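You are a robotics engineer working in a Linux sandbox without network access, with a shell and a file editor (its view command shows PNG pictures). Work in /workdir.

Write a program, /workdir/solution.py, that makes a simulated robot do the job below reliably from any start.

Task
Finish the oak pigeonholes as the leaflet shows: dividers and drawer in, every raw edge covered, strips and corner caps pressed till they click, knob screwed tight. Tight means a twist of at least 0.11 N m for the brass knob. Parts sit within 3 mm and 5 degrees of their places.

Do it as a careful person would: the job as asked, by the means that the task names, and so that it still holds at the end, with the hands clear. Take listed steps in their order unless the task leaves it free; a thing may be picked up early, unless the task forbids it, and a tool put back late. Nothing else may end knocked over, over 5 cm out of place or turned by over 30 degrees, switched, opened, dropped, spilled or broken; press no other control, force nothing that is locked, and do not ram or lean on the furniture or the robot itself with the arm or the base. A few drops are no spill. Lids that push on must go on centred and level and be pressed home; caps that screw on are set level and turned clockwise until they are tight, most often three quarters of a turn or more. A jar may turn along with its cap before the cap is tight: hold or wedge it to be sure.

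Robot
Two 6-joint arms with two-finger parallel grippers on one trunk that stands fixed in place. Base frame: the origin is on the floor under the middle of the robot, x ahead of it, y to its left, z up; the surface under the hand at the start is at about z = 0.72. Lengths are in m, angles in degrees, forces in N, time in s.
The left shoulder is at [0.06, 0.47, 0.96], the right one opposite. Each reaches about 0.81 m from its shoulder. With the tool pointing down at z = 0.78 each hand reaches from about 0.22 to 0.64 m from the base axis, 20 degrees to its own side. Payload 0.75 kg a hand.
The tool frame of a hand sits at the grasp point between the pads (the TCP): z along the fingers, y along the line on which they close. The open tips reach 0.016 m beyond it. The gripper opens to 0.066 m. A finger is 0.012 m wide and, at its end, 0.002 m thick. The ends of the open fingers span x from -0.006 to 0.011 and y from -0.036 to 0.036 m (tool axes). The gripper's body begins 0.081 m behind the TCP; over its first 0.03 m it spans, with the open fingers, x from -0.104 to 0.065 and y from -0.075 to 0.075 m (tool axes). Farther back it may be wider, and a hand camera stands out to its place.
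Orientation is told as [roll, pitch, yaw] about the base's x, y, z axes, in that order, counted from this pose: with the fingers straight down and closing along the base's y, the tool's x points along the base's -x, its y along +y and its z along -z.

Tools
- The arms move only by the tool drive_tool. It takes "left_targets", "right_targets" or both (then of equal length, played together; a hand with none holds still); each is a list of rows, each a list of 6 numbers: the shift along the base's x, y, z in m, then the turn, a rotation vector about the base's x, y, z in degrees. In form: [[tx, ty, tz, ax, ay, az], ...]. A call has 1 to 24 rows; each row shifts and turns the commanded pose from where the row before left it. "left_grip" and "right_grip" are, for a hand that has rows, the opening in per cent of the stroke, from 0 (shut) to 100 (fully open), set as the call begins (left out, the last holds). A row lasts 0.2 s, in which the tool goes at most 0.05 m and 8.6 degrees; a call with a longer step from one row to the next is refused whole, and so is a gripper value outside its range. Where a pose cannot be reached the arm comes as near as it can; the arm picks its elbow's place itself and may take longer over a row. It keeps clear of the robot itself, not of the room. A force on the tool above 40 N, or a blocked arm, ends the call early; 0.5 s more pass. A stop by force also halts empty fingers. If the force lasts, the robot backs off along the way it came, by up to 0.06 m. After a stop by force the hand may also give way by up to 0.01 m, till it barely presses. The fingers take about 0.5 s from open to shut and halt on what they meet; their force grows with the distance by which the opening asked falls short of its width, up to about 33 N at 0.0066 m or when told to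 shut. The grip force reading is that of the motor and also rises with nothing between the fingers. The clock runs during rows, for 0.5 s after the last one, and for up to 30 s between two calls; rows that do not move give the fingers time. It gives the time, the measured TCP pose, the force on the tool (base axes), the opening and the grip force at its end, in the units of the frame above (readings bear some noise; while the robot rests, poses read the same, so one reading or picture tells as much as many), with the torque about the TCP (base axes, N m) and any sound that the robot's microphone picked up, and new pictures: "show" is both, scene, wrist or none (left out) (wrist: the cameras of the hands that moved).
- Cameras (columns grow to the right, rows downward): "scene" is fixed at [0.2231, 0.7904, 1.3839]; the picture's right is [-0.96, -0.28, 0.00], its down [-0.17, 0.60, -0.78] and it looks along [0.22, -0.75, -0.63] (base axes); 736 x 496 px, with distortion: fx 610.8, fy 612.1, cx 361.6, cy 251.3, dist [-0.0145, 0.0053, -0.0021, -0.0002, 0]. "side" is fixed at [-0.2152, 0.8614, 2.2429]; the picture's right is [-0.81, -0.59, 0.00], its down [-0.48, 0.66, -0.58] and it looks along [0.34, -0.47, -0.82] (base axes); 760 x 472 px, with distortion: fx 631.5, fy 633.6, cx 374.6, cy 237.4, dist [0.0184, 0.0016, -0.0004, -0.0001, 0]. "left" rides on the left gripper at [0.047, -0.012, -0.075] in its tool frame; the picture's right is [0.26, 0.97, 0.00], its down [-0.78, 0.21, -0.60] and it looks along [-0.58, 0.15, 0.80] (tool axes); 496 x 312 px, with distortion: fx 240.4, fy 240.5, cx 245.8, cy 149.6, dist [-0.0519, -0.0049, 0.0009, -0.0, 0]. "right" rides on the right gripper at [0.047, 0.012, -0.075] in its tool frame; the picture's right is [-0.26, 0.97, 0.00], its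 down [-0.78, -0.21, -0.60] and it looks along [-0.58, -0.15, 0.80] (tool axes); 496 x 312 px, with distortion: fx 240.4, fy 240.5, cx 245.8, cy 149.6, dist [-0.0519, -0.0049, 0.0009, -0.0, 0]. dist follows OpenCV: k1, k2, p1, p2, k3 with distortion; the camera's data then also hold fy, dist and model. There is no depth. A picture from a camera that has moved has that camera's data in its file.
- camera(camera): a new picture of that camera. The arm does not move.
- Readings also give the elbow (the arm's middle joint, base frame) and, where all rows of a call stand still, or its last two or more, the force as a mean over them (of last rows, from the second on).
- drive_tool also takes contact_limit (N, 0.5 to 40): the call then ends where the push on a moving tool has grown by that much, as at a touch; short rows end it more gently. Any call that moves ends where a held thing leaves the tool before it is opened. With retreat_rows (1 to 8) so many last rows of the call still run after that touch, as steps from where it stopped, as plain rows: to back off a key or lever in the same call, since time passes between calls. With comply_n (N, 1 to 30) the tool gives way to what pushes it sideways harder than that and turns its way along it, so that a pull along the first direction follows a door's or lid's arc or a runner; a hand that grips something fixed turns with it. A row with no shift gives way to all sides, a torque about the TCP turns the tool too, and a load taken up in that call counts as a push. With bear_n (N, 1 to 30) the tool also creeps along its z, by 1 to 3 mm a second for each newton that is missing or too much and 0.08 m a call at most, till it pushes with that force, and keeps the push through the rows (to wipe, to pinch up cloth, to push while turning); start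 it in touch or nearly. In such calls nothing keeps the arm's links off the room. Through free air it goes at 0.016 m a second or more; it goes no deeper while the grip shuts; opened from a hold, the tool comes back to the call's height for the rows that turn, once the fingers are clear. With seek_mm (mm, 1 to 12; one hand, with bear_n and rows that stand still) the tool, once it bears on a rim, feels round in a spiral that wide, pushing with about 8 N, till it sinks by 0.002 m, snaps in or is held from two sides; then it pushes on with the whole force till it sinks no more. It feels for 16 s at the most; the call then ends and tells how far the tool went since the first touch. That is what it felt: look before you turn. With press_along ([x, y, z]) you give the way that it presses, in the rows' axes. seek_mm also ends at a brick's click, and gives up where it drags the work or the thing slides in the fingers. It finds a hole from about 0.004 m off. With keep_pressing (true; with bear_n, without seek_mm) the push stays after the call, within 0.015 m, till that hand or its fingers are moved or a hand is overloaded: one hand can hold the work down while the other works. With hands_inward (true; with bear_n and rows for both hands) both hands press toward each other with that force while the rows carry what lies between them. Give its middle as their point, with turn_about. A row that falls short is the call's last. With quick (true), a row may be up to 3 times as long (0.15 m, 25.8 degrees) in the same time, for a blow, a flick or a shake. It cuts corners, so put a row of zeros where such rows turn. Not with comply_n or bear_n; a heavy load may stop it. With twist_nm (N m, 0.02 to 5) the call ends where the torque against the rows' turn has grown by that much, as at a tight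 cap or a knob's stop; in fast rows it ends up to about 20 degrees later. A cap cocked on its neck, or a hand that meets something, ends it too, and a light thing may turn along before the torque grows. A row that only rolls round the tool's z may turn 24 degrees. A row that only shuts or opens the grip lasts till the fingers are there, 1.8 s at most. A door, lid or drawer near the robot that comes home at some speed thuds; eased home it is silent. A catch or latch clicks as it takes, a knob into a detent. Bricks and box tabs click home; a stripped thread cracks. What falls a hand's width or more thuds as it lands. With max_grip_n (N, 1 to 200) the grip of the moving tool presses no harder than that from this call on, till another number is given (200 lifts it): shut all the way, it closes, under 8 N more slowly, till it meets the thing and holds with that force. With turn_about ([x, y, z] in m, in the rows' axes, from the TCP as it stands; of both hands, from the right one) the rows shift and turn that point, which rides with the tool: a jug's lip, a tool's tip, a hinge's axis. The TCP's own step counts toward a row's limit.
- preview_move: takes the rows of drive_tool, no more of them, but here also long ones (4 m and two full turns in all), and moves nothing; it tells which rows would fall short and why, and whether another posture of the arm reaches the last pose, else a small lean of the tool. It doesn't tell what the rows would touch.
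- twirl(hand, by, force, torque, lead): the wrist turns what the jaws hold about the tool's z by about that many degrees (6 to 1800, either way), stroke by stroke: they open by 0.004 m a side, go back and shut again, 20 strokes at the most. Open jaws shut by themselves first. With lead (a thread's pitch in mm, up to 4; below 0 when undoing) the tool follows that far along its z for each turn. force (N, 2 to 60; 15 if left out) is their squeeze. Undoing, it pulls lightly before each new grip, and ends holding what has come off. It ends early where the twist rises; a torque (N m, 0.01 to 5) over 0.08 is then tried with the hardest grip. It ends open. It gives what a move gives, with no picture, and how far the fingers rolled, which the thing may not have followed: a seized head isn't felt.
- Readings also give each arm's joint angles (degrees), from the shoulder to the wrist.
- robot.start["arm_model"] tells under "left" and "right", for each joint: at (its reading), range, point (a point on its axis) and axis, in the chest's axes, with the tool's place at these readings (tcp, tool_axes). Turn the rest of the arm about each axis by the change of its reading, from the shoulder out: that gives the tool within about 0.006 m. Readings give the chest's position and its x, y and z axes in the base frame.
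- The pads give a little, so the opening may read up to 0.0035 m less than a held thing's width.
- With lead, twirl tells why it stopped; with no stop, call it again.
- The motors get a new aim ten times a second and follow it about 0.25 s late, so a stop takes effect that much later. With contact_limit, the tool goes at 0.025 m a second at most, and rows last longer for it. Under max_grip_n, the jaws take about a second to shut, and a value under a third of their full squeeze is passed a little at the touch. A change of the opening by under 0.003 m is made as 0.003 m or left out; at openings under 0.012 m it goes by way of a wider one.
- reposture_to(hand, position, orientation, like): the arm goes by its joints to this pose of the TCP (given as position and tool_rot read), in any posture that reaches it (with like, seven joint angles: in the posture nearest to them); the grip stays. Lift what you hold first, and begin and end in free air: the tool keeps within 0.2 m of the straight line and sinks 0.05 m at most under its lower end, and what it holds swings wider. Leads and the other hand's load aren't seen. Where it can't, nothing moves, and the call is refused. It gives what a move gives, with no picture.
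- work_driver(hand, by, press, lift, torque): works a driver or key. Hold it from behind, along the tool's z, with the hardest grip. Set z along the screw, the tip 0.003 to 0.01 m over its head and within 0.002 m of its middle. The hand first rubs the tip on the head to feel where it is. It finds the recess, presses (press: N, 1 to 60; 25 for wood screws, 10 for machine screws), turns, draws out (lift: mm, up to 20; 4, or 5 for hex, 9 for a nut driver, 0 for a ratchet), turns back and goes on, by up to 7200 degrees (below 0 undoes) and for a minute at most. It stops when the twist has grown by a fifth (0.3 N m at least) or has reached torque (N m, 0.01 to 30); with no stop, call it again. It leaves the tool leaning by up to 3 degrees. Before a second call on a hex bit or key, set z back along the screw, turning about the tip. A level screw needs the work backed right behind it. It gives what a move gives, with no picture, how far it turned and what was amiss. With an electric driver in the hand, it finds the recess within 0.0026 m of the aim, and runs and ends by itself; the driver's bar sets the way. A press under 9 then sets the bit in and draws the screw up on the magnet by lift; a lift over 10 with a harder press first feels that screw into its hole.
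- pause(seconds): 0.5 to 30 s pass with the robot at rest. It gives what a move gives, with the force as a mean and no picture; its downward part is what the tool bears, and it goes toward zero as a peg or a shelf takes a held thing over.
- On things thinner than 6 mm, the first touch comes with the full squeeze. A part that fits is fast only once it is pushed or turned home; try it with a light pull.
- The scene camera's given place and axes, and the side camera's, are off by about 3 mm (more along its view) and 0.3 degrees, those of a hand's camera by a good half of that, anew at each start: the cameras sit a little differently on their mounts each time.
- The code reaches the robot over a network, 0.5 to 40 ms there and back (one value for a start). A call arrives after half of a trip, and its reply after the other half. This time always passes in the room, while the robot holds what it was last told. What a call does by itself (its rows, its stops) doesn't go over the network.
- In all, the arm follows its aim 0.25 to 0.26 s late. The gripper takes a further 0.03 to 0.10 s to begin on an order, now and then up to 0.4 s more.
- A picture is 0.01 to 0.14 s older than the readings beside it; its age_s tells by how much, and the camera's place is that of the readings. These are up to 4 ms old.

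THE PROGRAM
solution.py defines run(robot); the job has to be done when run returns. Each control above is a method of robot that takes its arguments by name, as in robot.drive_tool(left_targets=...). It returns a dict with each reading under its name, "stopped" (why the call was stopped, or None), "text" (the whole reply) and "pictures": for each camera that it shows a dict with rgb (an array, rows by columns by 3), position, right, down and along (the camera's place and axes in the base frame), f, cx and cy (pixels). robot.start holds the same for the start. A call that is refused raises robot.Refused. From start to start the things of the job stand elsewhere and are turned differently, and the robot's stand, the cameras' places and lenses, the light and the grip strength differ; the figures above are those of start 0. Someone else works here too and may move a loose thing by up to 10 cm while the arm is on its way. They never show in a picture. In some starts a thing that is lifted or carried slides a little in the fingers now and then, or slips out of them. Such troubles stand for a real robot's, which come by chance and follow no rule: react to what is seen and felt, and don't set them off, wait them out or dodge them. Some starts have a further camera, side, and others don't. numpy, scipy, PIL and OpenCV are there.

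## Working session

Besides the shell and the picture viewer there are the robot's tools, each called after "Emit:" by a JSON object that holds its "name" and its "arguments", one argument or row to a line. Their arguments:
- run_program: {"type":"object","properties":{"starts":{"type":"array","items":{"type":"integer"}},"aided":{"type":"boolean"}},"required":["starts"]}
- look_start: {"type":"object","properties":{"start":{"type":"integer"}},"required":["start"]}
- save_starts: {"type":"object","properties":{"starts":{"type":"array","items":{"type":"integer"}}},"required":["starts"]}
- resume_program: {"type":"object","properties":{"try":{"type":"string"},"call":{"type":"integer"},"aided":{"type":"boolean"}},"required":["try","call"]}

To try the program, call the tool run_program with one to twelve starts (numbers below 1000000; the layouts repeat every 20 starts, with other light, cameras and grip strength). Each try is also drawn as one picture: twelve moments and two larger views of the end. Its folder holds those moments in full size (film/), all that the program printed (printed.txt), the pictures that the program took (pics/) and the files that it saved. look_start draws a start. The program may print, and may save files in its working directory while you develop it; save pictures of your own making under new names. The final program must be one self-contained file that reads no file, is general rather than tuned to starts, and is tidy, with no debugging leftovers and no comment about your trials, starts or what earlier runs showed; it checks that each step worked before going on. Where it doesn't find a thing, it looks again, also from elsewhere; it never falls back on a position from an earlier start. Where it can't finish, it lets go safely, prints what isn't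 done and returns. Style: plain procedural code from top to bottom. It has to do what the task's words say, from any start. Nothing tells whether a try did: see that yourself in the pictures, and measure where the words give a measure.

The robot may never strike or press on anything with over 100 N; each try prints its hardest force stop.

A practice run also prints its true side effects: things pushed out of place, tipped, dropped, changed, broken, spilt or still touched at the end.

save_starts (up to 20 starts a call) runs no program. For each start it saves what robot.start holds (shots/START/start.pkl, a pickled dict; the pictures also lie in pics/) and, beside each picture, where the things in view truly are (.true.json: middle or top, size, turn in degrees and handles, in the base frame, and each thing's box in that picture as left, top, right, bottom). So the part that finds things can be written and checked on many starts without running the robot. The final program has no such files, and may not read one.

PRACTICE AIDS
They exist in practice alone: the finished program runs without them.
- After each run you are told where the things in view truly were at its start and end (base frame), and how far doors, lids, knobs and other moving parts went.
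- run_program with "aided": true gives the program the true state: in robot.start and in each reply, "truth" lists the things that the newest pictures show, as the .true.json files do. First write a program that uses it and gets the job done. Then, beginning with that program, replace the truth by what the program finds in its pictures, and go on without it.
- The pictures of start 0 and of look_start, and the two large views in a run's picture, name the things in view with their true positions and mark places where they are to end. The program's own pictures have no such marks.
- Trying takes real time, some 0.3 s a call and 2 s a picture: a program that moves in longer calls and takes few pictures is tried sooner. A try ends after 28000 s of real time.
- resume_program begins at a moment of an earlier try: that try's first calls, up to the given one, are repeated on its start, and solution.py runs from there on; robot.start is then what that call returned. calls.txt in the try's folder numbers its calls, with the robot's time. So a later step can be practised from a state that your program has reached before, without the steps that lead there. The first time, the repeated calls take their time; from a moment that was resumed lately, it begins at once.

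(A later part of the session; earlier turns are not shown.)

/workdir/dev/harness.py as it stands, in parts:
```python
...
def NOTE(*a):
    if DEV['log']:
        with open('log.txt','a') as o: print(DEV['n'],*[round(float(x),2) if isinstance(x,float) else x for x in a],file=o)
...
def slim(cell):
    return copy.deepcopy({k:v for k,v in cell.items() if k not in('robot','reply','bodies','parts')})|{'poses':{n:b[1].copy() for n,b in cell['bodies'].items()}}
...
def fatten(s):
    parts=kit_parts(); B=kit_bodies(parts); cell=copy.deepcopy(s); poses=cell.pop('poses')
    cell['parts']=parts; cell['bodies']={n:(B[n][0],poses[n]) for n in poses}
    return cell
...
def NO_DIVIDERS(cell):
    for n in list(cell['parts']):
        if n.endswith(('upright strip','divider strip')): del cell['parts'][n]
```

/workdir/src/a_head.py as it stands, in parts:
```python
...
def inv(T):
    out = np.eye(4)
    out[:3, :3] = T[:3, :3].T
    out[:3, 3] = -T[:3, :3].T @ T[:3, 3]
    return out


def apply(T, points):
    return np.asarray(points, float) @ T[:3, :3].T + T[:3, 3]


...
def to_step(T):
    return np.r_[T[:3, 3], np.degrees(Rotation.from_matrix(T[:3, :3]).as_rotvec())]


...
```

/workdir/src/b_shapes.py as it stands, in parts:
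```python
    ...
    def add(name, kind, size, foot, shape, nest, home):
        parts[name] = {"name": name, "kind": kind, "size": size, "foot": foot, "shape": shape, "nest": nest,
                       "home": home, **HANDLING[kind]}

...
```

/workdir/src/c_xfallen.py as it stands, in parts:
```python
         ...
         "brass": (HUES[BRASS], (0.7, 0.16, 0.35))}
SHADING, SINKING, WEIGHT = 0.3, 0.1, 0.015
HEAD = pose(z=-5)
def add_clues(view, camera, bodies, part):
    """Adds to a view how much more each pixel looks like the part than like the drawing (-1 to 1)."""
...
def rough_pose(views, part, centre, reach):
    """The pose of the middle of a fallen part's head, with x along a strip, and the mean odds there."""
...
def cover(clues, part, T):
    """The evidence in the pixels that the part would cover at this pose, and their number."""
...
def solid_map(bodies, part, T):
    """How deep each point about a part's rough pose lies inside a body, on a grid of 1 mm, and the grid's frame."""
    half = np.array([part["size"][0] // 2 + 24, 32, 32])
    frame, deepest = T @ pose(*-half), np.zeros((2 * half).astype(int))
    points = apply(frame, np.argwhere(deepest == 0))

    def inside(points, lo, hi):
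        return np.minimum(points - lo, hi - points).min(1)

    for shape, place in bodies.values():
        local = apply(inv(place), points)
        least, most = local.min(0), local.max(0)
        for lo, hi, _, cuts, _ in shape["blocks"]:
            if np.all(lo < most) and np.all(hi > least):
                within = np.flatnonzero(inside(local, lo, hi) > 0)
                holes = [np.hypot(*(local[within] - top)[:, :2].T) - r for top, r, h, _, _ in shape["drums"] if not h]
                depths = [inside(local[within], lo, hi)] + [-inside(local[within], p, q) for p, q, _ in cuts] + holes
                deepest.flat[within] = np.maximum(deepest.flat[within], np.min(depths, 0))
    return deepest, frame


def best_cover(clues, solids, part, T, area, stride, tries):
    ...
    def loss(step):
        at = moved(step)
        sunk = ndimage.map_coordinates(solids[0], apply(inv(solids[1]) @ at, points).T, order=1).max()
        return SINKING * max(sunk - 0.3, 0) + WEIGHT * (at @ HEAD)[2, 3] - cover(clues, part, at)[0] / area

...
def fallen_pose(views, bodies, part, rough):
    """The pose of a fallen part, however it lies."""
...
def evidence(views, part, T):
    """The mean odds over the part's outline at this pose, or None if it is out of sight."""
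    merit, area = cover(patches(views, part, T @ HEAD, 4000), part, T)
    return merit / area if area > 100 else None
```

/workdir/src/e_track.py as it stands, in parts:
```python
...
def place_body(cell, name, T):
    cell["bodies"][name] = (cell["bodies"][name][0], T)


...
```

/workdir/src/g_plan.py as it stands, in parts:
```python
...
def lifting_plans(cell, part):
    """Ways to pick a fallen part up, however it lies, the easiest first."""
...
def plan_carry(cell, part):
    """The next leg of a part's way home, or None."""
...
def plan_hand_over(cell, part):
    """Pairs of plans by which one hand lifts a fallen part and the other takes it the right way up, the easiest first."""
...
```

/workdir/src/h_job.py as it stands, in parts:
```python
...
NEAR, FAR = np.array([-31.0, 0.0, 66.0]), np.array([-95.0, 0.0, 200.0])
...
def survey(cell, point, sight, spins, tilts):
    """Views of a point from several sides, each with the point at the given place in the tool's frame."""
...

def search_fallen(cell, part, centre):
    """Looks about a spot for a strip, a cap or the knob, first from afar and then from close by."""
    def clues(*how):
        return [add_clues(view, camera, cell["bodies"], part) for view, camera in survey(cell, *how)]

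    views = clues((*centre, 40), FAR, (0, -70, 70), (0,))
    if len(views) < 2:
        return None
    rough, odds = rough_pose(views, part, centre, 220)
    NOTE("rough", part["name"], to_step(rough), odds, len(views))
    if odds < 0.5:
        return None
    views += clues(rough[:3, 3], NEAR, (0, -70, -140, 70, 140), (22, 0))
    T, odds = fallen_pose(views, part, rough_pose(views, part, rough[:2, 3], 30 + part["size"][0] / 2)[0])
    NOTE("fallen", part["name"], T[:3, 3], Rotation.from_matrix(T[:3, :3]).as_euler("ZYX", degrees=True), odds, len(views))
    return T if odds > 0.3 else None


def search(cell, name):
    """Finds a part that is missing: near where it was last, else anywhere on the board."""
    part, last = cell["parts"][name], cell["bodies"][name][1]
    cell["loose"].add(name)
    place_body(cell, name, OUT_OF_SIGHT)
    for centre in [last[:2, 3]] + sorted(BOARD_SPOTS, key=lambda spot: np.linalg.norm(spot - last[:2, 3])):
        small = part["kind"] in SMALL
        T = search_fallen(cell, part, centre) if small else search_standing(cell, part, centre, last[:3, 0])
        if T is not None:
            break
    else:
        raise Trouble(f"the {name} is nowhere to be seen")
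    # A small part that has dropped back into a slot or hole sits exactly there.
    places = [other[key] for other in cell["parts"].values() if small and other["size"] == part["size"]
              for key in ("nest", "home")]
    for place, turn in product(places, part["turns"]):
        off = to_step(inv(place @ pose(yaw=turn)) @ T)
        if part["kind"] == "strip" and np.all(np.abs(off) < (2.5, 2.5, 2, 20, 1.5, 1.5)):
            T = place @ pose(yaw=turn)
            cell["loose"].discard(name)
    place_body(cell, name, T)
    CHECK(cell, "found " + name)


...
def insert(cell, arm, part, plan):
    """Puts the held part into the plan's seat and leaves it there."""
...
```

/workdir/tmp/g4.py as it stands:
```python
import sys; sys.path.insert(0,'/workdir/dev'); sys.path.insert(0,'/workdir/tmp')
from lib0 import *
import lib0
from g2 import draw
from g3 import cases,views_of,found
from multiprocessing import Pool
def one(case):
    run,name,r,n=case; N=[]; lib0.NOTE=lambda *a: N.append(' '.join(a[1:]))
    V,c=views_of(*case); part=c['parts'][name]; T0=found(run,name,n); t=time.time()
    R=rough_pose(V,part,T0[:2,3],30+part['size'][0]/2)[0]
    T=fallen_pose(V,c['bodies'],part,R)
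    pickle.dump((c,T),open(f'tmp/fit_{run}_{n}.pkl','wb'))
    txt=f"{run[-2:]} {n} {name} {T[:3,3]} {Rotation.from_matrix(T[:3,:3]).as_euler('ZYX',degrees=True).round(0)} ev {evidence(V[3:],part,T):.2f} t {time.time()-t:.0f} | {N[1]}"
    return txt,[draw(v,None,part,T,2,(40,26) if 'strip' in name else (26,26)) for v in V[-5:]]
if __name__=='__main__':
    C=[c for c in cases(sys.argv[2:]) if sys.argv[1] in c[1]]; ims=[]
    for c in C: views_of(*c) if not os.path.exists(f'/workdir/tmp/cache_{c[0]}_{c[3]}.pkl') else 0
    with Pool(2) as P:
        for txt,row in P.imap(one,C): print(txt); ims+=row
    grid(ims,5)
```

```bash
cd /workdir; ls runs | tail -40 | tr '\n' ' '; echo; for r in runs/021* runs/029* runs/034*; do echo "$r: $(grep -a 'left the tool' $r/log.txt | cut -c1-150 | head -2 | tr '\n' ' ') | $(grep -a 'PLAN' $r/log.txt | tail -1 | cut -c1-100) | $(grep -ac SLID $r/log.txt)"; done; cat dev/lib0.py dev/lg.sh dev/view.py
```

```text
020_start25 021_start26 021_start27 021_start28 021_start29 021_start30 021_start31 021_start32 021_start33 022_start31 023_start31 024_start31 025_start31 026_start29 027_start29 028_start31 029_start34 029_start35 029_start36 029_start37 029_start38 029_start39 029_start40 029_start41 030_start34 031_start34 032_start35 033_start31 034_start42 034_start43 034_start44 034_start45 034_start46 034_start47 034_start48 034_start49 035_start50 035_start51 035_start52 035_start53 
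runs/021_start26:  | 660 PLAN knob ('left', 9, 315, 15, 0, 0, [336, 545]) True | 3
runs/021_start27: 386 *** drive_tool ['stopped in row 5 (left hand): the held thing left the tool; the commanded pose is now the measured one'] <run_path>.Trouble: the left hand was stopped: stopped in row 5 (left hand): the held thing left the tool; the commanded pose is now the measured one  | 375 PLAN left wall strip ('left', 6.4, 0, 0, 0, 0, [554, 484]) True | 2
runs/021_start28:  | 194 PLAN far right cap ('left', 7.7, 0, 0, 0, 270, [294, 459]) False | 0
runs/021_start29:  | 62 PLAN right upright ('right', 36, 180, 10, 0, 180, [487, 558]) True | 0
runs/021_start30:  | 625 PLAN right upright strip ('right', 6.4, 0, 0, 0, 0, [525, 525]) True | 0
runs/021_start31: 443 *** drive_tool ['stopped in row 5 (right hand): the held thing left the tool; the commanded pose is now the measured one'] <run_path>.Trouble: the right hand was stopped: stopped in row 5 (right hand): the held thing left the tool; the commanded pose is now the measured on  | 432 PLAN left upright strip ('right', 6.4, 0, 30, 0, 0, [215, 551]) True | 1
runs/021_start32:  | 209 PLAN far right cap ('left', 7.7, 0, 0, 0, 270, [308, 470]) False | 0
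runs/021_start33:  | 710 PLAN knob ('left', 9, 315, 15, 0, 0, [339, 547]) True | 8
runs/029_start34:  | 70 PLAN right upright ('right', 36, 180, 10, 0, 180, [484, 554]) True | 0
runs/029_start35: 665 *** drive_tool ['heard: thud', 'stopped in row 7 (left hand): the held thing left the tool; the commanded pose is now the measured one']  | 725 PLAN drawer ('left', 8, 0, 20, 0, 0, [353, 556]) True | 1
runs/029_start36:  | 108 PLAN middle divider ('left', 36, 0, 20, 0, 180, [464, 558]) True | 4
runs/029_start37:  | 679 PLAN knob ('left', 9, 315, 10, 0, 0, [353, 562]) True | 3
runs/029_start38: 610 *** drive_tool ['stopped in row 15 (right hand): the held thing left the tool; the commanded pose is now the measured one']  | 610 PLAN middle divider strip ('right', 6.4, 0, 10, 0, 0, [485, 559]) True | 2
runs/029_start39:  | 738 PLAN knob ('left', 9, 315, 15, 0, 0, [338, 547]) True | 0
runs/029_start40:  | 652 PLAN knob ('left', 9, 315, 10, 0, 0, [352, 561]) True | 0
runs/029_start41:  | 671 PLAN knob ('left', 9, 315, 10, 0, 0, [349, 558]) True | 0
runs/034_start42:  | 656 PLAN knob ('left', 9, 315, 10, 0, 0, [349, 559]) True | 1
runs/034_start43:  | 743 PLAN knob ('left', 9, 315, 15, 0, 0, [338, 546]) True | 1
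runs/034_start44:  | 720 PLAN knob ('left', 9, 315, 15, 0, 0, [336, 545]) True | 1
runs/034_start45:  | 652 PLAN left divider strip ('left', 6.4, 180, 10, 0, 0, [551, 552]) True | 3
runs/034_start46: 399 *** drive_tool ['stopped in row 5 (right hand): the held thing left the tool; the commanded pose is now the measured one']  | 487 PLAN left wall strip ('left', 6.4, 0, 0, 0, 0, [531, 532]) True | 2
runs/034_start47:  | 692 PLAN knob ('left', 9, 315, 10, 0, 0, [352, 560]) True | 3
runs/034_start48:  | 691 PLAN knob ('left', 9, 315, 10, 0, 0, [352, 561]) True | 0
runs/034_start49: 724 *** drive_tool ['stopped in row 5 (left hand): the held thing left the tool; the commanded pose is now the measured one']  | 724 PLAN knob ('left', 9, 315, 15, 0, 0, [338, 546]) True | 0
import glob
_cnt={'rec':None,'play':None}
def COUNT(length):
    if _cnt['play'] is not None: return next(_cnt['play'])
    c=int(length/1.5)+1
    if _cnt['rec'] is not None: _cnt['rec'].append(c)
    return c
for _f in sorted(glob.glob('/workdir/src/*.py')): exec(compile(open(_f).read(),_f,'exec'))
np.set_printoptions(precision=2,suppress=True,linewidth=170)
KIT0=pose(453,-15,738)
def overlay(view,bodies,camera,k=1.5,wanted=None,label=None,spacing=3,mask=False):
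    e=outline(view,bodies,camera,wanted or list(bodies),spacing)
    rgb=view['rgb'].astype(np.uint8)[...,::-1].copy()
    if mask: rgb[view['robot']>0,0]=120
    im=cv2.resize(rgb,None,fx=k,fy=k,interpolation=cv2.INTER_CUBIC)
    if len(e['id']):
        off,sc,hid=edge_candidates(view,e,4,2)
        ok=((np.abs(off)<1)&(sc>.3)).any(1)
        for p,o,h in zip(e['pixel'],ok,hid):
            q=np.round((p+.5)*k-.5).astype(int)
            if not h: im[q[1]:q[1]+(2 if k>1.2 else 1),q[0]:q[0]+(2 if k>1.2 else 1)]=(0,255,0) if o else (255,0,255)
    if label: cv2.putText(im,label,(5,20),0,.6,(0,0,255),2)
    return im
def grid(ims,cols,name='/workdir/tmp/m.png'):
    ims=list(ims); H=max(i.shape[0] for i in ims); W=max(i.shape[1] for i in ims)
    ims=[np.pad(i,((0,H-i.shape[0]),(0,W-i.shape[1]),(0,0))) for i in ims]
    while len(ims)%cols: ims.append(ims[0]*0)
    cv2.imwrite(name,np.vstack([np.hstack(ims[j:j+cols]) for j in range(0,len(ims),cols)]))
exec(open('/workdir/dev/harness.py').read())
def rundir(run): return sorted(glob.glob(f'/workdir/runs/{run}*'))[0]
def replies(run): return {n:(name,k,r) for n,name,k,r in stream(rundir(run)+'/replies.pkl')}
def states(run): return {n:s for n,t,s in stream(rundir(run)+'/states.pkl')}
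#!/bin/bash
# lg.sh RUN from to [grep -E pattern]
awk -v a=$2 -v b=$3 '$1+0>=a && $1+0<=b' /workdir/runs/$1*/log.txt | grep -E "${4:-.}" | tr -s ' ' | sed 's/\[ /[/g; s/ \]/]/g' | cut -c1-${W:-170}
import sys; sys.path.insert(0,'/workdir/dev')
from lib0 import *
run=sys.argv[1]; k=float(sys.argv[2]); cols=int(sys.argv[3]); Rp=replies(run); S=states(run); ims=[]
args=sys.argv[4:]
crop=None
if args and args[0].startswith('crop='): crop=[int(x) for x in args.pop(0)[5:].split(',')]
ids=[]
for a in args:
    raw=a.endswith('r'); a=a.rstrip('r')
    if '-' in a:
        lo,hi=map(int,a.split('-')); ids+=[(n,raw) for n in sorted(Rp) if lo<=n<=hi and Rp[n][2]['pictures']]
    else: ids.append((int(a),raw))
for n,raw in ids:
    for h,p in Rp[n][2]['pictures'].items():
        if raw or n not in S or h not in('left','right'):
            im=cv2.resize(p['rgb'][...,::-1],None,fx=k,fy=k,interpolation=cv2.INTER_CUBIC)
        else:
            c=fatten(S[n]); a=c['arms'][h]
            im=overlay(hand_view(a,p),c['bodies'],tool_pose(a)@a['mount'],k)
        if crop: im=im[int(crop[1]*k):int(crop[3]*k),int(crop[0]*k):int(crop[2]*k)].copy()
        cv2.putText(im,f'{n}{h[0]}',(5,20),0,.6,(0,0,255),2); ims.append(im)
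grid(ims,cols)
```

```bash
cd /workdir; W=170 dev/lg.sh 021_start27 383 388; echo; W=170 dev/lg.sh 021_start31 440 445; echo; W=170 dev/lg.sh 029_start35 655 690 "PLAN|\*\*\*|grip|SLID|CHECK|search"; echo; W=170 dev/lg.sh 029_start38 595 615 "PLAN|\*\*\*|grip|SLID|CHECK|search|held"; echo; W=170 dev/lg.sh 034_start46 390 500 "PLAN|\*\*\*|grip|SLID|CHECK|search"; echo;  W=170 dev/lg.sh 034_start49 715 740 "PLAN|\*\*\*|grip|SLID|CHECK|search"; echo; W=170 dev/lg.sh 034_start45 630 680 "PLAN|\*\*\*|grip|SLID|CHECK|search|held"; echo;  W=170 dev/lg.sh 034_start42 655 760 "PLAN|\*\*\*|grip|SLID|CHECK|search|held"
```

```text
383 move left [-0.2 -0.03 -0.48 0.19 -0. -0.18]
384 grip left wall strip 14.8 [-0.03 -0.55 -1.87 0.08 -0.09 -0.2]
385 move left [-0.23 0.65 -0.64 0.02 -0.22 -0.15]
386 *** drive_tool ['stopped in row 5 (left hand): the held thing left the tool; the commanded pose is now the measured one']
386 FAILED Traceback (most recent call last):
386 == CHECK failed clock 661.5 real 1341 cpu 63

440 move right [-0.07 -0.57 -2.26 -0.27 0.29 -0.06]
441 grip left upright strip 15.0 [0.14 1.39 -1.05 0.08 0.2 0.24]
442 move right [-0.33 -0.75 -0.21 -0.09 0.16 -0.01]
443 *** drive_tool ['stopped in row 5 (right hand): the held thing left the tool; the commanded pose is now the measured one']
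443 FAILED Traceback (most recent call last):
443 == CHECK failed clock 759.9 real 1532 cpu 73

663 grip drawer 53.3 [-0.34 0.3 -0.18 -0. -0.08 0.29]
665 *** drive_tool ['heard: thud', 'stopped in row 7 (left hand): the held thing left the tool; the commanded pose is now the measured one']
665 PLAN drawer ('left', 8, 0, 20, 0, 0, [417, 556]) True
671 search drawer [-123.55 341.2 92.02 0. -0. 2.16] 30 92
671 search drawer [-123.53 341.23 92.02 0.01 0. -177.91] 28 104
671 search drawer [-114.59 341.54 92.02 0. -0. 2.15] 34 101
671 search drawer [-115.25 341.53 92.02 0.01 0. -177.88] 27 108
671 search drawer [-97.6 342.17 92.03 0. -0.01 2.1] 41 97
671 search drawer [-96.81 342.19 92.03 0.02 -0.01 -177.89] 29 100
671 search drawer [-92.04 342.42 92.02 0. -0.02 2.17] 41 97
671 search drawer [-92.83 342.31 92.03 0.01 -0. -178.03] 25 95
671 search drawer [-91.14 342.43 92.02 0.01 0.01 2.08] 39 97
671 search drawer [-87.41 342.52 92.02 0.01 -0. -178.02] 23 99
673 search drawer [67.2 94.43 92.01 -0. 0. 90.23] 18 21
673 search drawer [67.2 94.4 92.01 -0. -0. -89.82] 17 20
673 search drawer [67.27 108.4 92. -0. 0. 89.17] 9 19
673 search drawer [67.26 108.42 92. -0. -0. -91.03] 8 18
673 search drawer [-83.62 297. 92. 0. 0. 90.88] 0 0
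673 search drawer [-83.62 297. 92. 0. 0. -89.12] 0 0
673 search drawer [-28.06 298.51 92. -0. -0. 91.31] 5 40
673 search drawer [-28.56 297.85 92. -0. 0. -87.71] 43 88
673 search drawer [-80.89 230.33 92. -0. 0. 4.19] 1 37
673 search drawer [-80.1 229.36 92. 0. -0. -177.45] 34 87
675 search drawer [-93.67 256.96 92.01 -0.01 -0. 2.07] 27 96
675 search drawer [-93.64 256.95 92.01 0. -0.01 -177.86] 27 102
675 search drawer [-26.52 280.04 92.01 -0. 0. 91.07] 27 91
675 search drawer [-26.19 280.04 92.01 -0. -0. -88.86] 25 62
675 search drawer [-92.8 239.03 92. 0.01 0. 2.85] 15 96
675 search drawer [-92.69 238.95 92. -0. 0. -177.13] 15 57
675 search drawer [63.1 310.78 92.01 -0. -0.01 -0.24] 27 109
675 search drawer [59.78 310.84 91.99 0. -0.01 179.76] 25 124
675 search drawer [67.03 95.68 91.97 0. 0.01 89.81] 18 28
675 search drawer [66.98 95.68 91.97 -0.01 0. -90.32] 18 27
677 search drawer [-138.37 340.58 92.01 0. 0. 3.21] 28 97
677 search drawer [-137.42 338.55 92.01 -0.01 0. -178.65] 10 73
677 search drawer [-117.45 282.57 91.99 -0. -0.01 1.92] 30 140
677 search drawer [-117.45 282.35 91.99 0. -0.01 -178.07] 31 105
677 search drawer [-117.06 270.72 91.99 0. -0. 2.29] 37 89
677 search drawer [-117.07 270.94 91.99 0. 0.01 -177.59] 29 99
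677 search drawer [-130.92 341.27 92.02 0. -0.01 2.03] 36 149
677 search drawer [-129.37 341.33 92.02 0.01 -0. -179.97] 7 93
677 search drawer [28.26 335.91 91.99 0.02 -0. -0.31] 29 97
677 search drawer [28.09 335.31 91.99 0. -0. 179.9] 9 72
679 search drawer [-1.27 94.45 92.01 -0.01 0. 89.77] 34 49
679 search drawer [-1.27 94.46 92.01 -0. -0.01 -90.21] 32 57
679 search drawer [-27.17 303.73 92.01 0. -0. 90.42] 24 100
679 search drawer [-25.97 303.71 92.01 0. 0. -89.45] 25 74
679 search drawer [-15.7 336.6 91.98 0.09 -0. -0.21] 53 96
679 search drawer [-15.7 335.56 91.99 -0. -0.02 179.82] 28 66
679 search drawer [-14.06 281.89 92. 0. 0. -179.46] 2 50
679 search drawer [-16.47 282.2 92. 0. 0. -0.6] 0 90
679 search drawer [-25.56 265.62 92. -0. -0. 90.91] 0 37
679 search drawer [-25.52 266.2 92. 0. 0. -89.12] 0 0
679 PLAN drawer ('left', 8, 0, 20, 0, 0, [353, 556]) True
686 grip drawer 0.0 [-0.12 0.37 -0.42 -0.14 0. 0.28]
688 PLAN drawer ('left', 8, 0, 20, 0, 0, [353, 556]) True

596 *** drive_tool ['heard: snap']
599 == CHECK left divider strip clock 958.2 real 1272 cpu 53
599 PLAN middle divider strip ('right', 6.4, 0, 10, 0, 0, [484, 559]) True
608 grip middle divider strip 10.8 [0.95 0.72 2.32 0.05 -0.2 -0.01]
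610 *** drive_tool ['stopped in row 15 (right hand): the held thing left the tool; the commanded pose is now the measured one']
610 PLAN middle divider strip ('right', 6.4, 0, 10, 0, 0, [485, 559]) True
614 search middle divider strip [109.3 -357.7 14. 0. 0. 0.] 0 0
614 search middle divider strip [109.3 -357.7 14. 0. 0. 180.] 0 0
614 search middle divider strip [76.89 -207.79 13.97 0.01 -0. -0.23] 33 37
614 search middle divider strip [76.34 -207.9 13.98 0. 0.02 -179.77] 28 37
614 search middle divider strip [76.4 -246.52 14. -0. 0. 179.61] 17 19
614 search middle divider strip [76.4 -246.54 14. -0. -0. -0.41] 15 16
614 search middle divider strip [66.02 -207.88 13.97 -0. -0.02 179.86] 27 37
614 search middle divider strip [66.86 -207.78 13.97 0.01 -0. -0.33] 35 39
614 search middle divider strip [56.3 -246.42 14. -0. 0. 179.8] 18 22
614 search middle divider strip [56.77 -246.45 14. -0. -0. -0.28] 17 19
614 == CHECK failed clock 985.3 real 1296 cpu 56

390 == CHECK near strip clock 643.1 real 1670 cpu 43
390 PLAN left wall strip ('right', 6.4, 0, 40, -7, 0, [265, 564]) False
397 grip left wall strip 14.7 [1.27 0.33 -0.1 0.19 -0.4 -0.19]
399 *** drive_tool ['stopped in row 5 (right hand): the held thing left the tool; the commanded pose is now the measured one']
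399 PLAN left wall strip ('right', 6.4, 0, 40, -7, 0, [265, 564]) False
406 grip left wall strip 13.0 [-0.29 0.15 0.07 -0.02 -0.03 0.12]
423 == CHECK staged left wall strip clock 698.6 real 1803 cpu 47
423 PLAN left wall strip ('left', 6.4, 0, 15, 0, 0, [560, 491]) True
432 grip left wall strip 13.0 [-4.01 -5.66 0.2 -0.11 -0.14 -0.46]
437 held [0.01 -0.02 0.01 0.16 0.01 0.38] 4 43 | far [0.26 0.2 0.42 0.38 1.44 1.28] 30 45 SLID
477 == CHECK staged left wall strip clock 777.0 real 2004 cpu 51
477 PLAN left wall strip ('left', 6.4, 0, 0, 0, 0, [531, 532]) True
485 grip left wall strip 0.0 [-1.15 0.13 -1.54 -0.04 0.44 0.28]
487 PLAN left wall strip ('left', 6.4, 0, 0, 0, 0, [531, 532]) True
493 search left wall strip [21.41 150.06 14. 0. 0. 0.] 0 0
493 search left wall strip [21.41 150.06 14. 0. 0. 180.] 0 0
493 search left wall strip [26.76 150.06 14. 0. 0. 0.] 0 0
493 search left wall strip [26.76 150.06 14. 0. 0. 180.] 0 0
493 search left wall strip [16.05 150.06 14. 0. 0. 0.] 0 0
493 search left wall strip [16.05 150.06 14. 0. 0. 180.] 0 0
493 search left wall strip [-37.6 171.41 14. -0. 0. -0.96] 39 39
493 search left wall strip [-37.6 171.43 14. 0. 0. 179.06] 40 40
493 search left wall strip [-27.86 171.25 14. -0. 0. 179.03] 38 41
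493 search left wall strip [-27.9 171.24 14. -0. -0. -0.99] 37 40
493 == CHECK failed clock 797.8 real 2045 cpu 57

722 grip knob 23.1 [0.31 0.34 -0.54 0.03 -0.05 -0.18]
724 *** drive_tool ['stopped in row 5 (left hand): the held thing left the tool; the commanded pose is now the measured one']
724 PLAN knob ('left', 9, 315, 15, 0, 0, [338, 546]) True
728 search knob [-73.7 124. 30.5 0. 0. 83.56] 0 0
728 search knob [-73.7 124. 30.5 -0. -0. -96.44] 0 0
728 search knob [-74.4 101.6 30.5 0. 0. 0.] 0 0
728 search knob [-74.4 101.6 30.5 0. 0. 180.] 0 0
728 search knob [-73.7 88.3 30.5 0. 0. 0.] 0 0
728 search knob [-73.7 88.3 30.5 0. 0. 180.] 0 0
728 search knob [-166.79 340.31 30.5 0. -0. 91.91] 0 19
728 search knob [-166.79 340.33 30.5 0. 0. -88.09] 0 16
728 search knob [-52.7 103.7 30.5 0. 0. 58.49] 0 0
728 search knob [-52.7 103.7 30.5 -0. -0. -121.51] 0 0
730 search knob [-7.9 170.75 30.5 -0. -0. 141.93] 6 14
730 search knob [-6.93 171.2 30.5 0. -0. -38.25] 10 18
730 search knob [-7.06 181.41 30.5 -0. -0. 116.98] 0 18
730 search knob [-7.31 181.36 30.5 0. 0. -63.03] 4 20
730 search knob [-16.3 93.2 30.5 0. 0. 108.62] 0 0
730 search knob [-16.3 93.2 30.5 0. 0. -71.38] 0 0
730 search knob [-23.3 96. 30.5 0. 0. 150.4] 0 0
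730 search knob [-23.3 96. 30.5 0. 0. -29.6] 0 0
730 search knob [-24.1 170.56 30.51 -0. -0. 58.49] 2 17
730 search knob [-23.91 171.1 30.5 0. -0. -121.51] 1 16
732 search knob [-82.1 152. 30.5 0. 0. 8.36] 0 0
732 search knob [-82.1 152. 30.5 -0. -0. -171.64] 0 0
732 search knob [-57.6 151.3 30.5 0. 0. 91.91] 0 0
732 search knob [-57.6 151.3 30.5 0. 0. -88.09] 0 0
732 search knob [0.48 114.21 30.5 0. 0. 0.] 0 22
732 search knob [0.47 114.2 30.5 0. 0. 180.] 0 17
732 search knob [-82.1 129.6 30.5 0. 0. 8.36] 0 0
732 search knob [-82.1 129.6 30.5 -0. -0. -171.64] 0 0
732 search knob [-82.1 114.2 30.5 0. 0. 0.] 0 0
732 search knob [-82.1 114.2 30.5 0. 0. 180.] 0 0
734 search knob [-74.4 124. 30.5 0. 0. 91.91] 0 0
734 search knob [-74.4 124. 30.5 0. 0. -88.09] 0 0
734 search knob [-75.1 102.3 30.5 0. 0. 0.] 0 0
734 search knob [-75.1 102.3 30.5 0. 0. 180.] 0 0
734 search knob [-53.4 103. 30.5 0. 0. 50.13] 0 0
734 search knob [-53.4 103. 30.5 -0. -0. -129.87] 0 0
734 search knob [-75.1 86.2 30.5 0. 0. 0.] 0 0
734 search knob [-75.1 86.2 30.5 0. 0. 180.] 0 0
734 search knob [-54.1 124.7 30.5 0. 0. 91.91] 0 0
734 search knob [-54.1 124.7 30.5 0. 0. -88.09] 0 0
736 search knob [-78.6 124.7 30.5 0. 0. 91.91] 0 0
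736 search knob [-78.6 124.7 30.5 0. 0. -88.09] 0 0
736 search knob [-78.6 102.3 30.5 0. 0. 0.] 0 0
736 search knob [-78.6 102.3 30.5 0. 0. 180.] 0 0
736 search knob [-56.9 103. 30.5 0. 0. 0.] 0 0
736 search knob [-56.9 103. 30.5 0. 0. 180.] 0 0
736 search knob [-54.8 125.4 30.5 0. 0. 75.2] 0 0
736 search knob [-54.8 125.4 30.5 -0. -0. -104.8] 0 0
736 search knob [-164.66 340.36 30.5 0. -0. 8.36] 0 19
736 search knob [-164.69 340.29 30.5 0. 0. -171.64] 0 22
736 == CHECK failed clock 1198.3 real 3365 cpu 84

652 == CHECK staged left divider strip clock 1059.2 real 2805 cpu 72
652 PLAN left divider strip ('left', 6.4, 180, 10, 0, 0, [551, 552]) True
658 search left divider strip [-10.7 -28.95 14. 0. 0. 89.41] 0 0
658 search left divider strip [-10.7 -28.95 14. -0. -0. -90.59] 0 0
658 search left divider strip [-5.8 -28.95 14. 0. 0. 89.41] 0 0
658 search left divider strip [-5.8 -28.95 14. -0. -0. -90.59] 0 0
658 search left divider strip [-10.7 -15.65 14. 0. 0. 89.41] 0 0
658 search left divider strip [-10.7 -15.65 14. -0. -0. -90.59] 0 0
658 search left divider strip [-1.61 95.2 14.02 0.01 0. 96.2] 21 31
658 search left divider strip [-1.58 95.2 14.02 -0. 0.01 -83.86] 24 35
658 search left divider strip [-5.8 -15.65 14. 0. 0. 89.41] 0 0
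658 search left divider strip [-5.8 -15.65 14. -0. -0. -90.59] 0 0
658 == CHECK failed clock 1070.6 real 2825 cpu 76

656 == CHECK drawer clock 1074.3 real 3041 cpu 83
656 PLAN knob ('left', 9, 315, 10, 0, 0, [349, 559]) True
663 grip knob 23.2 [-0.21 -0.12 -0.26 0. -0.1 -0.42]
666 held [0.84 -0.11 0.26 0.15 0.02 -0.02] 29 32 | far [0.75 -0.05 0.68 0.15 -0.18 -0.02] 31 32 
668 held [0.84 -0.15 0.25 0.05 0.02 0.] 33 33 | far [0.77 -0.09 0.62 0.09 -0.25 -0.01] 31 33 
676 held [0.74 -0.13 0.09 -0.03 0.17 -0.01] 25 31 | far [0.74 -0.12 0.18 -0.06 0.23 -0.] 26 32 
679 held [0.32 -0.24 0.12 0.09 0.04 -0.01] 9 32 | far [1.17 0.36 2.73 0.01 -1.36 -0.01] 23 30 
686 held [0.47 -0.17 0.12 0.15 0.24 -0.01] 7 32 | far [1.5 0.31 2.8 -0.23 -1.48 0.05] 25 31 
693 held [0.52 -0.13 0.12 0.25 0.29 -0.01] 6 33 | far [1.5 0.24 3.09 -0.12 -1.63 0.02] 25 30 
700 held [0.51 -0.1 0.12 0.16 0.27 -0.01] 7 32 | far [1.5 0.25 4.22 -0.02 -0.4 0.02] 16 28 
707 held [0.43 -0.03 0.09 0.05 0.27 -0.] 3 30 | far [0.23 -0.08 1.33 0.14 0.7 -0.03] 5 31 
714 held [0.42 -0.04 0.1 0.07 0.31 -0.01] 4 32 | far [1.48 0.2 5.21 0.02 -2.05 -0.] 17 29 
721 held [0.26 -0.07 0.06 0.17 0.11 -0.01] 4 31 | far [1.42 0.04 5.12 0.04 0.19 -0.] 7 32 
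728 held [-0.18 0.01 -0.04 -0.09 -0.1 0.01] 2 30 | far [-0.14 -0.03 -0.4 0.03 -0.24 -0.] 3 28 
733 held [0.01 -0.02 -0. 0.02 0.03 -0.] 3 29 | far [0.02 0. -0.08 0. 0.07 -0.] 2 27 
735 == CHECK knob clock 1212.3 real 3460 cpu 94
744 knob gripped 0.0 23.5 [0.29 -1.12 -0.77 -0.21 -0.23 -0.16] [0.0, 0.05, 0.07]
749 knob gripped 175.62 23.0 [-0.2 0.29 3.03 0.03 -0.32 -0.67] [0.11, -0.02, -0.05]
756 knob gripped 350.73 23.2 [0.16 -0.98 -0.52 -0.31 0.08 0.08] [0.04, -0.06, 0.07]
```

```bash
cd /workdir; python3 - <<'E'
import re
s=open('src/h_job.py').read()
a=s.index('def search_fallen'); b=s.index('def search(cell, name)')
s=s[:a]+'''def search_fallen(cell, part, centre):
    """Looks about a spot for a strip, a cap or the knob, first from afar and then from close by."""
    def clues(*how):
        return [add_clues(view, camera, cell["bodies"], part) for view, camera in survey(cell, *how)]

    for _ in range(2):
        wide = clues((*centre, 40), FAR, (0, -70, 70), (0,))
        if len(wide) < 2:
            return None
        rough, odds = rough_pose(wide, part, centre, 220)
        NOTE("rough", part["name"], to_step(rough), odds, len(wide))
        if odds < 0.5:
            return None
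        close = clues(rough[:3, 3], NEAR, (0, -70, -140, 70, 140), (22, 0))
        rough = rough_pose(wide + close, part, rough[:2, 3], 30 + part["size"][0] / 2)[0]
        T = fallen_pose(wide + close, cell["bodies"], part, rough)
        odds = evidence(close, part, T)
        NOTE("fallen", part["name"], T[:3, 3], Rotation.from_matrix(T[:3, :3]).as_euler("ZYX", degrees=True), odds, len(close))
        if odds is not None and odds > 0.2:
            return T
    return None


'''+s[b:]
open('src/h_job.py','w').write(s)
s=open('tmp/g4.py').read()
s=s.replace("ev {evidence(V[3:],part,T):.2f}","ev {evidence(V[3:],part,T) or -9:.2f}")
open('tmp/g4.py','w').write(s)
E
ls tmp/fit_*; export OMP_NUM_THREADS=1; time python3 tmp/g4.py cap 035_start50 035_start51 035_start52 035_start53
```

```text
tmp/fit_035_start50_151.pkl
tmp/fit_035_start50_190.pkl
tmp/fit_035_start50_38.pkl
tmp/fit_035_start50_78.pkl
tmp/fit_035_start51_181.pkl
tmp/fit_035_start51_38.pkl
tmp/fit_035_start51_68.pkl
tmp/fit_035_start52_188.pkl
tmp/fit_035_start52_38.pkl
tmp/fit_035_start53_113.pkl
tmp/fit_035_start53_38.pkl
50 78 far right cap [-102.62  386.59   11.19] [12. 60. -2.] ev 0.65 t 12 | -0.521:61 -0.520:61 -0.519:61 -0.518:62 -0.517:59 -0.514:60 -0.513:60
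50 190 far left cap [-86.31 315.38 -18.  ] [  -9.   90. -119.] ev -9.00 t 12 | 0.450:90 0.450:90 0.451:90 0.488:180 0.488:180 0.496:180 0.571:61
51 107 far right cap [-110.9   397.45    6.5 ] [176.  10. 177.] ev 0.66 t 13 | -0.503:172 -0.502:171 -0.502:171 -0.499:7 -0.497:4 -0.495:1 -0.495:1
51 262 far left cap [-114.52  305.23    9.47] [22.  0.  2.] ev 0.62 t 13 | -0.555:3 -0.552:4 -0.552:2 -0.537:174 -0.537:175 -0.536:175 -0.386:64
52 77 far right cap [-87.89 340.31  -0.53] [-107.    0. -178.] ev 0.68 t 13 | -0.605:176 -0.604:176 -0.604:177 -0.412:90 -0.408:88 -0.407:70 -0.405:66
52 153 far right cap [  95.94 -145.84   89.99] [170.  -1. 174.] ev 0.67 t 13 | 0.753:173 0.754:174 0.755:180 0.911:89 0.911:89 0.927:91 0.932:87
52 227 far left cap [-115.02  331.03   -0.3 ] [-172.    3.  179.] ev 0.68 t 13 | -0.609:175 -0.609:176 -0.608:177 -0.439:90 -0.431:84 -0.431:63 -0.428:63
53 78 far right cap [-99.05 356.99  -0.71] [-174.   -0. -179.] ev 0.65 t 13 | -0.588:179 -0.586:178 -0.585:179 -0.432:91 -0.430:88 -0.429:89 -0.422:85
53 150 far left cap [-142.58  301.95   -0.73] [-118.   -0. -180.] ev 0.57 t 13 | -0.523:178 -0.522:179 -0.518:177 -0.366:90 -0.353:90 -0.351:90 -0.346:90
real	1m12.266s
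user	2m9.822s
sys	0m0.469s
```

View /workdir/tmp/m.png

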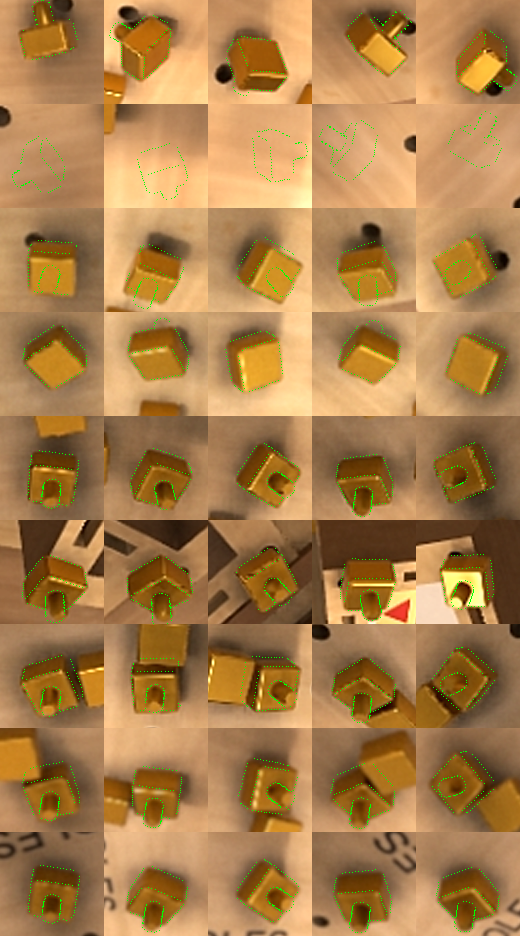

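```bash
cd /workdir; python3 - <<'E'
s=open('src/c_xfallen.py').read()
s=s.replace('SHADING, SINKING, WEIGHT = 0.3, 0.1, 0.015','SHADING, SINKING, FLOATING, WEIGHT = 0.3, 0.1, 0.02, 0.015')
s=s.replace('''    """How deep each point about a part's rough pose lies inside a body, on a grid of 1 mm, and the grid's frame."""''','''    """How deep each point about a part's rough pose lies in a body (below 0: off it), mm by mm, and the grid's frame."""''')
s=s.replace('    return deepest, frame\n','    return deepest - np.maximum(ndimage.distance_transform_edt(deepest == 0) - 1, 0), frame\n')
s=s.replace('''        sunk = ndimage.map_coordinates(solids[0], apply(inv(solids[1]) @ at, points).T, order=1).max()
        return SINKING * max(sunk - 0.3, 0) + WEIGHT * (at @ HEAD)[2, 3] - cover(clues, part, at)[0] / area''','''        sunk = ndimage.map_coordinates(solids[0], apply(inv(solids[1]) @ at, points).T, order=1, mode="nearest").max()
        unrest = SINKING * max(sunk - 0.3, 0) + FLOATING * max(-sunk - 0.3, 0) + WEIGHT * (at @ HEAD)[2, 3]
        return unrest - cover(clues, part, at)[0] / area''')
open('src/c_xfallen.py','w').write(s)
E
export OMP_NUM_THREADS=1; time python3 tmp/g4.py cap 035_start51; python3 tmp/g4.py strip 035_start50 035_start51 035_start52 035_start53
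```

```text
51 107 far right cap [-112.44  397.33   17.84] [-5. -3. -1.] ev 0.67 t 13 | -0.489:6 -0.488:7 -0.488:3 -0.487:3 -0.487:7 -0.484:11 -0.477:12
51 262 far left cap [-114.52  305.23    9.47] [22.  0.  2.] ev 0.62 t 13 | -0.555:3 -0.552:4 -0.552:2 -0.540:177 -0.539:178 -0.539:175 -0.390:66
50 38 right wall strip [ -56.79 -369.39    7.73] [-180.    0.   91.] ev 0.61 t 14 | -0.535:92 -0.533:93 -0.530:91 -0.511:-171 -0.491:-69 -0.487:-67 -0.481:-176
50 151 near strip [  -8.16 -189.98    7.41] [-2.  0. 90.] ev 0.60 t 15 | -0.514:90 -0.504:-176 -0.500:-172 -0.490:180 -0.483:-48 -0.451:47 -0.443:0
51 38 right wall strip [ -55.2 -416.8    1.6] [178.   1. 173.] ev 0.67 t 14 | -0.570:171 -0.569:175 -0.566:175 -0.565:90 -0.561:-52 -0.560:-52 -0.539:0
51 68 right wall strip [   1.22 -118.34    9.34] [-178.   -0.   80.] ev 0.48 t 15 | -0.232:80 -0.221:80 -0.150:146 -0.146:-123 -0.144:161 -0.104:-112 -0.044:-21
51 181 near strip [  -1.76 -229.83    7.93] [-178.   -0.  -88.] ev 0.81 t 15 | -0.705:-89 -0.636:16 -0.615:-178 -0.614:-177 -0.614:-175 -0.599:92 -0.591:-30
52 38 right wall strip [ -65.95 -473.81  -18.37] [ 175.   -0. -180.] ev 0.24 t 14 | -0.483:-180 -0.481:-180 -0.455:82 -0.445:81 -0.430:-98 -0.403:-141 -0.398:0
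52 188 near strip [   0.02 -170.78    4.07] [-180.   -0. -179.] ev 0.68 t 15 | -0.495:-179 -0.488:-177 -0.476:112 -0.476:110 -0.435:-62 -0.433:-72 -0.402:6
53 38 right wall strip [ -53.26 -371.38    7.93] [  1.   0. -90.] ev 0.57 t 14 | -0.477:-90 -0.476:-90 -0.433:172 -0.432:170 -0.414:77 -0.394:58 -0.328:12
53 113 near strip [  -5.96 -235.11    7.86] [ 0. -0. 89.] ev 0.78 t 15 | -0.674:88 -0.673:88 -0.672:89 -0.624:180 -0.603:-175 -0.589:-78 -0.588:-77
real	0m15.117s
user	0m29.286s
sys	0m0.239s
```

```bash
cd /workdir; cat > tmp/h2.py <<'E'
import sys; sys.path.insert(0,'/workdir/dev'); sys.path.insert(0,'/workdir/tmp')
from lib0 import *
import lib0
from multiprocessing import Pool
def load(f):
    c,T=pickle.load(open(f,'rb'))
    name=[n for n,b in c['bodies'].items() if b[1][2,3]<-400][0]
    s=slim(c); c=fatten(s); NO_DIVIDERS(c); place_body(c,name,T); c['loose'].add(name)
    return c,c['parts'][name]
def one(f):
    c,part=load(f); t=time.time(); T=c['bodies'][part['name']][1]
    o=f"{f[17:-4]} {part['name']} {T[:3,3].round()} up {T[2,:3].round(1)} "
    plan=plan_carry(c,part)
    if plan: return o+f"direct {plan['dev']} {time.time()-t:.0f}s"
    L=lifting_plans(c,part); g,k=next(plan_hand_over(c,part),(None,None))
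    if g: return o+f"{len(L)} lifts; {g['dev']} cost {g['cost']:.1f} spare {g['opening']-g['width']:.0f} -> {k['dev']} {k['final']} {time.time()-t:.0f}s"
    if hasattr(lib0,'plan_drag'):
        d=plan_drag(c,part)
        if d: return o+f"{len(L)} lifts; DRAG {d['hand']} {d['dev']} {time.time()-t:.0f}s"
    return o+f"{len(L)} lifts; NONE {time.time()-t:.0f}s"
if __name__=='__main__':
    with Pool(2) as P:
        for l in P.imap(one,sorted(glob.glob('tmp/fit_'+sys.argv[1]+'*.pkl'))): print(l)
E
export OMP_NUM_THREADS=1; time python3 tmp/h2.py 035; cat src/b_paint.py
```

```text
50_151 near strip [  -8. -190.    7.] up [-0.  1. -0.] 0 lifts; NONE 5s
50_190 far left cap [-86. 315. -18.] up [-1. -0. -0.] 0 lifts; NONE 4s
50_38 right wall strip [ -57. -369.    8.] up [-0.  1. -0.] 0 lifts; NONE 3s
50_78 far right cap [-103.  387.   11.] up [-0.9 -0.   0.5] direct ('left', 7.7, 0, 45, 0, 270) 1s
51_107 far right cap [-112.  397.   18.] up [ 0. -0.  1.] direct ('left', 7.7, 0, 0, 0, 270) 0s
51_181 near strip [  -2. -230.    8.] up [ 0. -1.  0.] 7 lifts; ('right', 270, 0, -36, -2.6) cost 3.9 spare 5 -> ('left', 6.4, 0, 10, 0, 180) True 5s
51_262 far left cap [-115.  305.    9.] up [-0.  0.  1.] direct ('left', 7.7, 270, 20, 0, 90) 0s
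51_38 right wall strip [ -55. -417.    2.] up [-0.   0.1 -1. ] 35 lifts; NONE 5s
51_68 right wall strip [   1. -118.    9.] up [0.  1.  0.2] 0 lifts; NONE 6s
52_153 far right cap [  96. -146.   90.] up [ 0.   0.1 -1. ] 17 lifts; ('right', 0, -15, 0, 3.8) cost 0.7 spare 14 -> ('left', 7.7, 270, 0, 0, 0) False 3s
52_188 near strip [   0. -171.    4.] up [ 0. -0. -1.] 0 lifts; NONE 5s
52_227 far left cap [-115.  331.   -0.] up [-0.  0. -1.] 6 lifts; ('left', 90, 0, 0, 2) cost 0.9 spare 14 -> ('right', 7.7, 180, 0, 0, 270) False 5s
52_38 right wall strip [ -66. -474.  -18.] up [ 0. -0. -1.] 30 lifts; NONE 3s
52_77 far right cap [-88. 340.  -1.] up [-0. -0. -1.] 5 lifts; ('left', 90, 0, 0, 2) cost 0.7 spare 14 -> ('right', 7.7, 0, 15, 0, 0) True 4s
53_113 near strip [  -6. -235.    8.] up [0. 1. 0.] 0 lifts; NONE 6s
53_150 far left cap [-143.  302.   -1.] up [ 0. -0. -1.] 10 lifts; ('left', 90, 0, 0, 2) cost 0.7 spare 14 -> ('right', 7.7, 180, 0, 0, 270) False 4s
53_38 right wall strip [ -53. -371.    8.] up [-0. -1. -0.] 0 lifts; NONE 3s
53_78 far right cap [-99. 357.  -1.] up [ 0. -0. -1.] 5 lifts; ('left', 0, 0, 0, 2) cost 0.7 spare 14 -> ('right', 7.7, 90, 15, 0, 270) True 5s

# ---------------------------------------------------------------- paints and shapes

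(NOTHING, ROBOT, TABLE, BOARD, BOARD_SIDE, BRACKET, REST, OAK, RAW, RAW_SIDE, SLOT, HOLE, WHITE, LABEL,
 STRIP, STRIP_SIDE, BRASS, BRASS_SIDE, FRONT, GREY, INSIDE) = range(21)
COLOURS = np.array([(133, 114, 90), (30, 28, 26), (124, 89, 59), (131, 98, 66), (101, 70, 43), (117, 83, 54),
                    (46, 30, 16), (68, 44, 26), (181, 139, 93), (112, 80, 50), (90, 62, 36), (38, 22, 10),
                    (184, 160, 137), (209, 171, 102), (105, 67, 42), (54, 32, 15), (139, 92, 24), (103, 60, 10),
                    (127, 88, 58), (135, 112, 93), (74, 62, 50)], float)
COLOUR_AXES = np.array([(0.33, 0.34, 0.33), (2.0, -2.0, 0.0), (0.5, 0.5, -1.0)])
BRASSES, VENEERS = (BRASS, BRASS_SIDE), (STRIP, STRIP_SIDE)
MIN_CONTRAST, MIN_HUE_CONTRAST = 0.3, 0.2
EDGE_WORTH = 0.5


def block(a, b, paints, cuts=(), radius=0.0):
    """A box between two corners, with the paints of its x, y and z faces and the boxes cut out of it."""
    cuts = [(np.minimum(p, q), np.maximum(p, q), np.array(inner)) for p, q, inner in cuts]
    return np.minimum(a, b), np.maximum(a, b), np.array(paints), cuts, radius


def drum(top, radius, height, paints, rounded=0.0):
    """An upright cylinder under the middle of its top, with the paints of its wall and its top."""
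    return np.array(top, float), radius, height, paints, rounded


def box_lines(corners, radius):
    for axis in range(3):
        u, v = (axis + 1) % 3, (axis + 2) % 3
        length = corners[1, axis] - corners[0, axis]
        if not 2 * radius + 1 < length < 2000:
            continue
        count = int(length / 1.5) + 1
        for i, j in ((0, 0), (0, 1), (1, 0), (1, 1)):
            points = np.zeros((count, 3))
            points[:, u], points[:, v] = corners[i, u], corners[j, v]
            points[:, axis] = corners[0, axis] + radius + (np.arange(count) + 0.5) / count * (length - 2 * radius)
            faces = [np.eye(3)[u] * (2 * i - 1), np.eye(3)[v] * (2 * j - 1)]
            yield (points, np.tile(np.eye(3)[axis] * length / count, (count, 1)), np.tile(faces, (count, 1, 1)),
                   np.full(count, radius))


def drum_lines(top, radius, height, _, rounded):
    angle = np.arange(48) * np.pi / 24
    out, up = np.c_[np.cos(angle), np.sin(angle), 0 * angle], np.tile([0.0, 0.0, 1.0], (48, 1))
    for drop, way in {0: 1, height: -1}.items():
        yield (top + radius * out - drop * up, np.cross(up, out) * radius * np.pi / 24, np.stack([out, way * up], 1),
               np.full(48, rounded))
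    for drop in np.arange(rounded + 0.75, height - rounded, 1.5):
        yield top + radius * out - drop * up, up, np.stack([out, out], 1), np.zeros(48)


def make_shape(blocks, drums=(), solids=None):
    """A rigid shape of blocks and drums, with points along all its edges and the boxes that a hand must avoid."""
    if solids is None:
        solids = [one[:2] for one in blocks] + [(top - (r, r, h), top + (r, r, 0)) for top, r, h, _, _ in drums if h]
    boxes = {}
    for lo, hi, _, cuts, radius in blocks:
        boxes[tuple(lo), tuple(hi)] = radius
        boxes.update({(tuple(p), tuple(q)): 0.0 for p, q, _ in cuts})
    lines = [line for corners, radius in boxes.items() for line in box_lines(np.array(corners, float), radius)]
    lines += [line for one in drums for line in drum_lines(*one)]
    points, steps, faces, radii = (np.concatenate(column) for column in zip(*lines))
    return {"blocks": blocks, "drums": drums, "points": points, "steps": steps, "faces": faces, "radii": radii,
            "lottery": np.arange(len(points)) * 0.618034 % 1, "solids": [np.sort(box, 0) for box in solids]}
real	0m37.016s
user	1m8.402s
sys	0m0.135s
```

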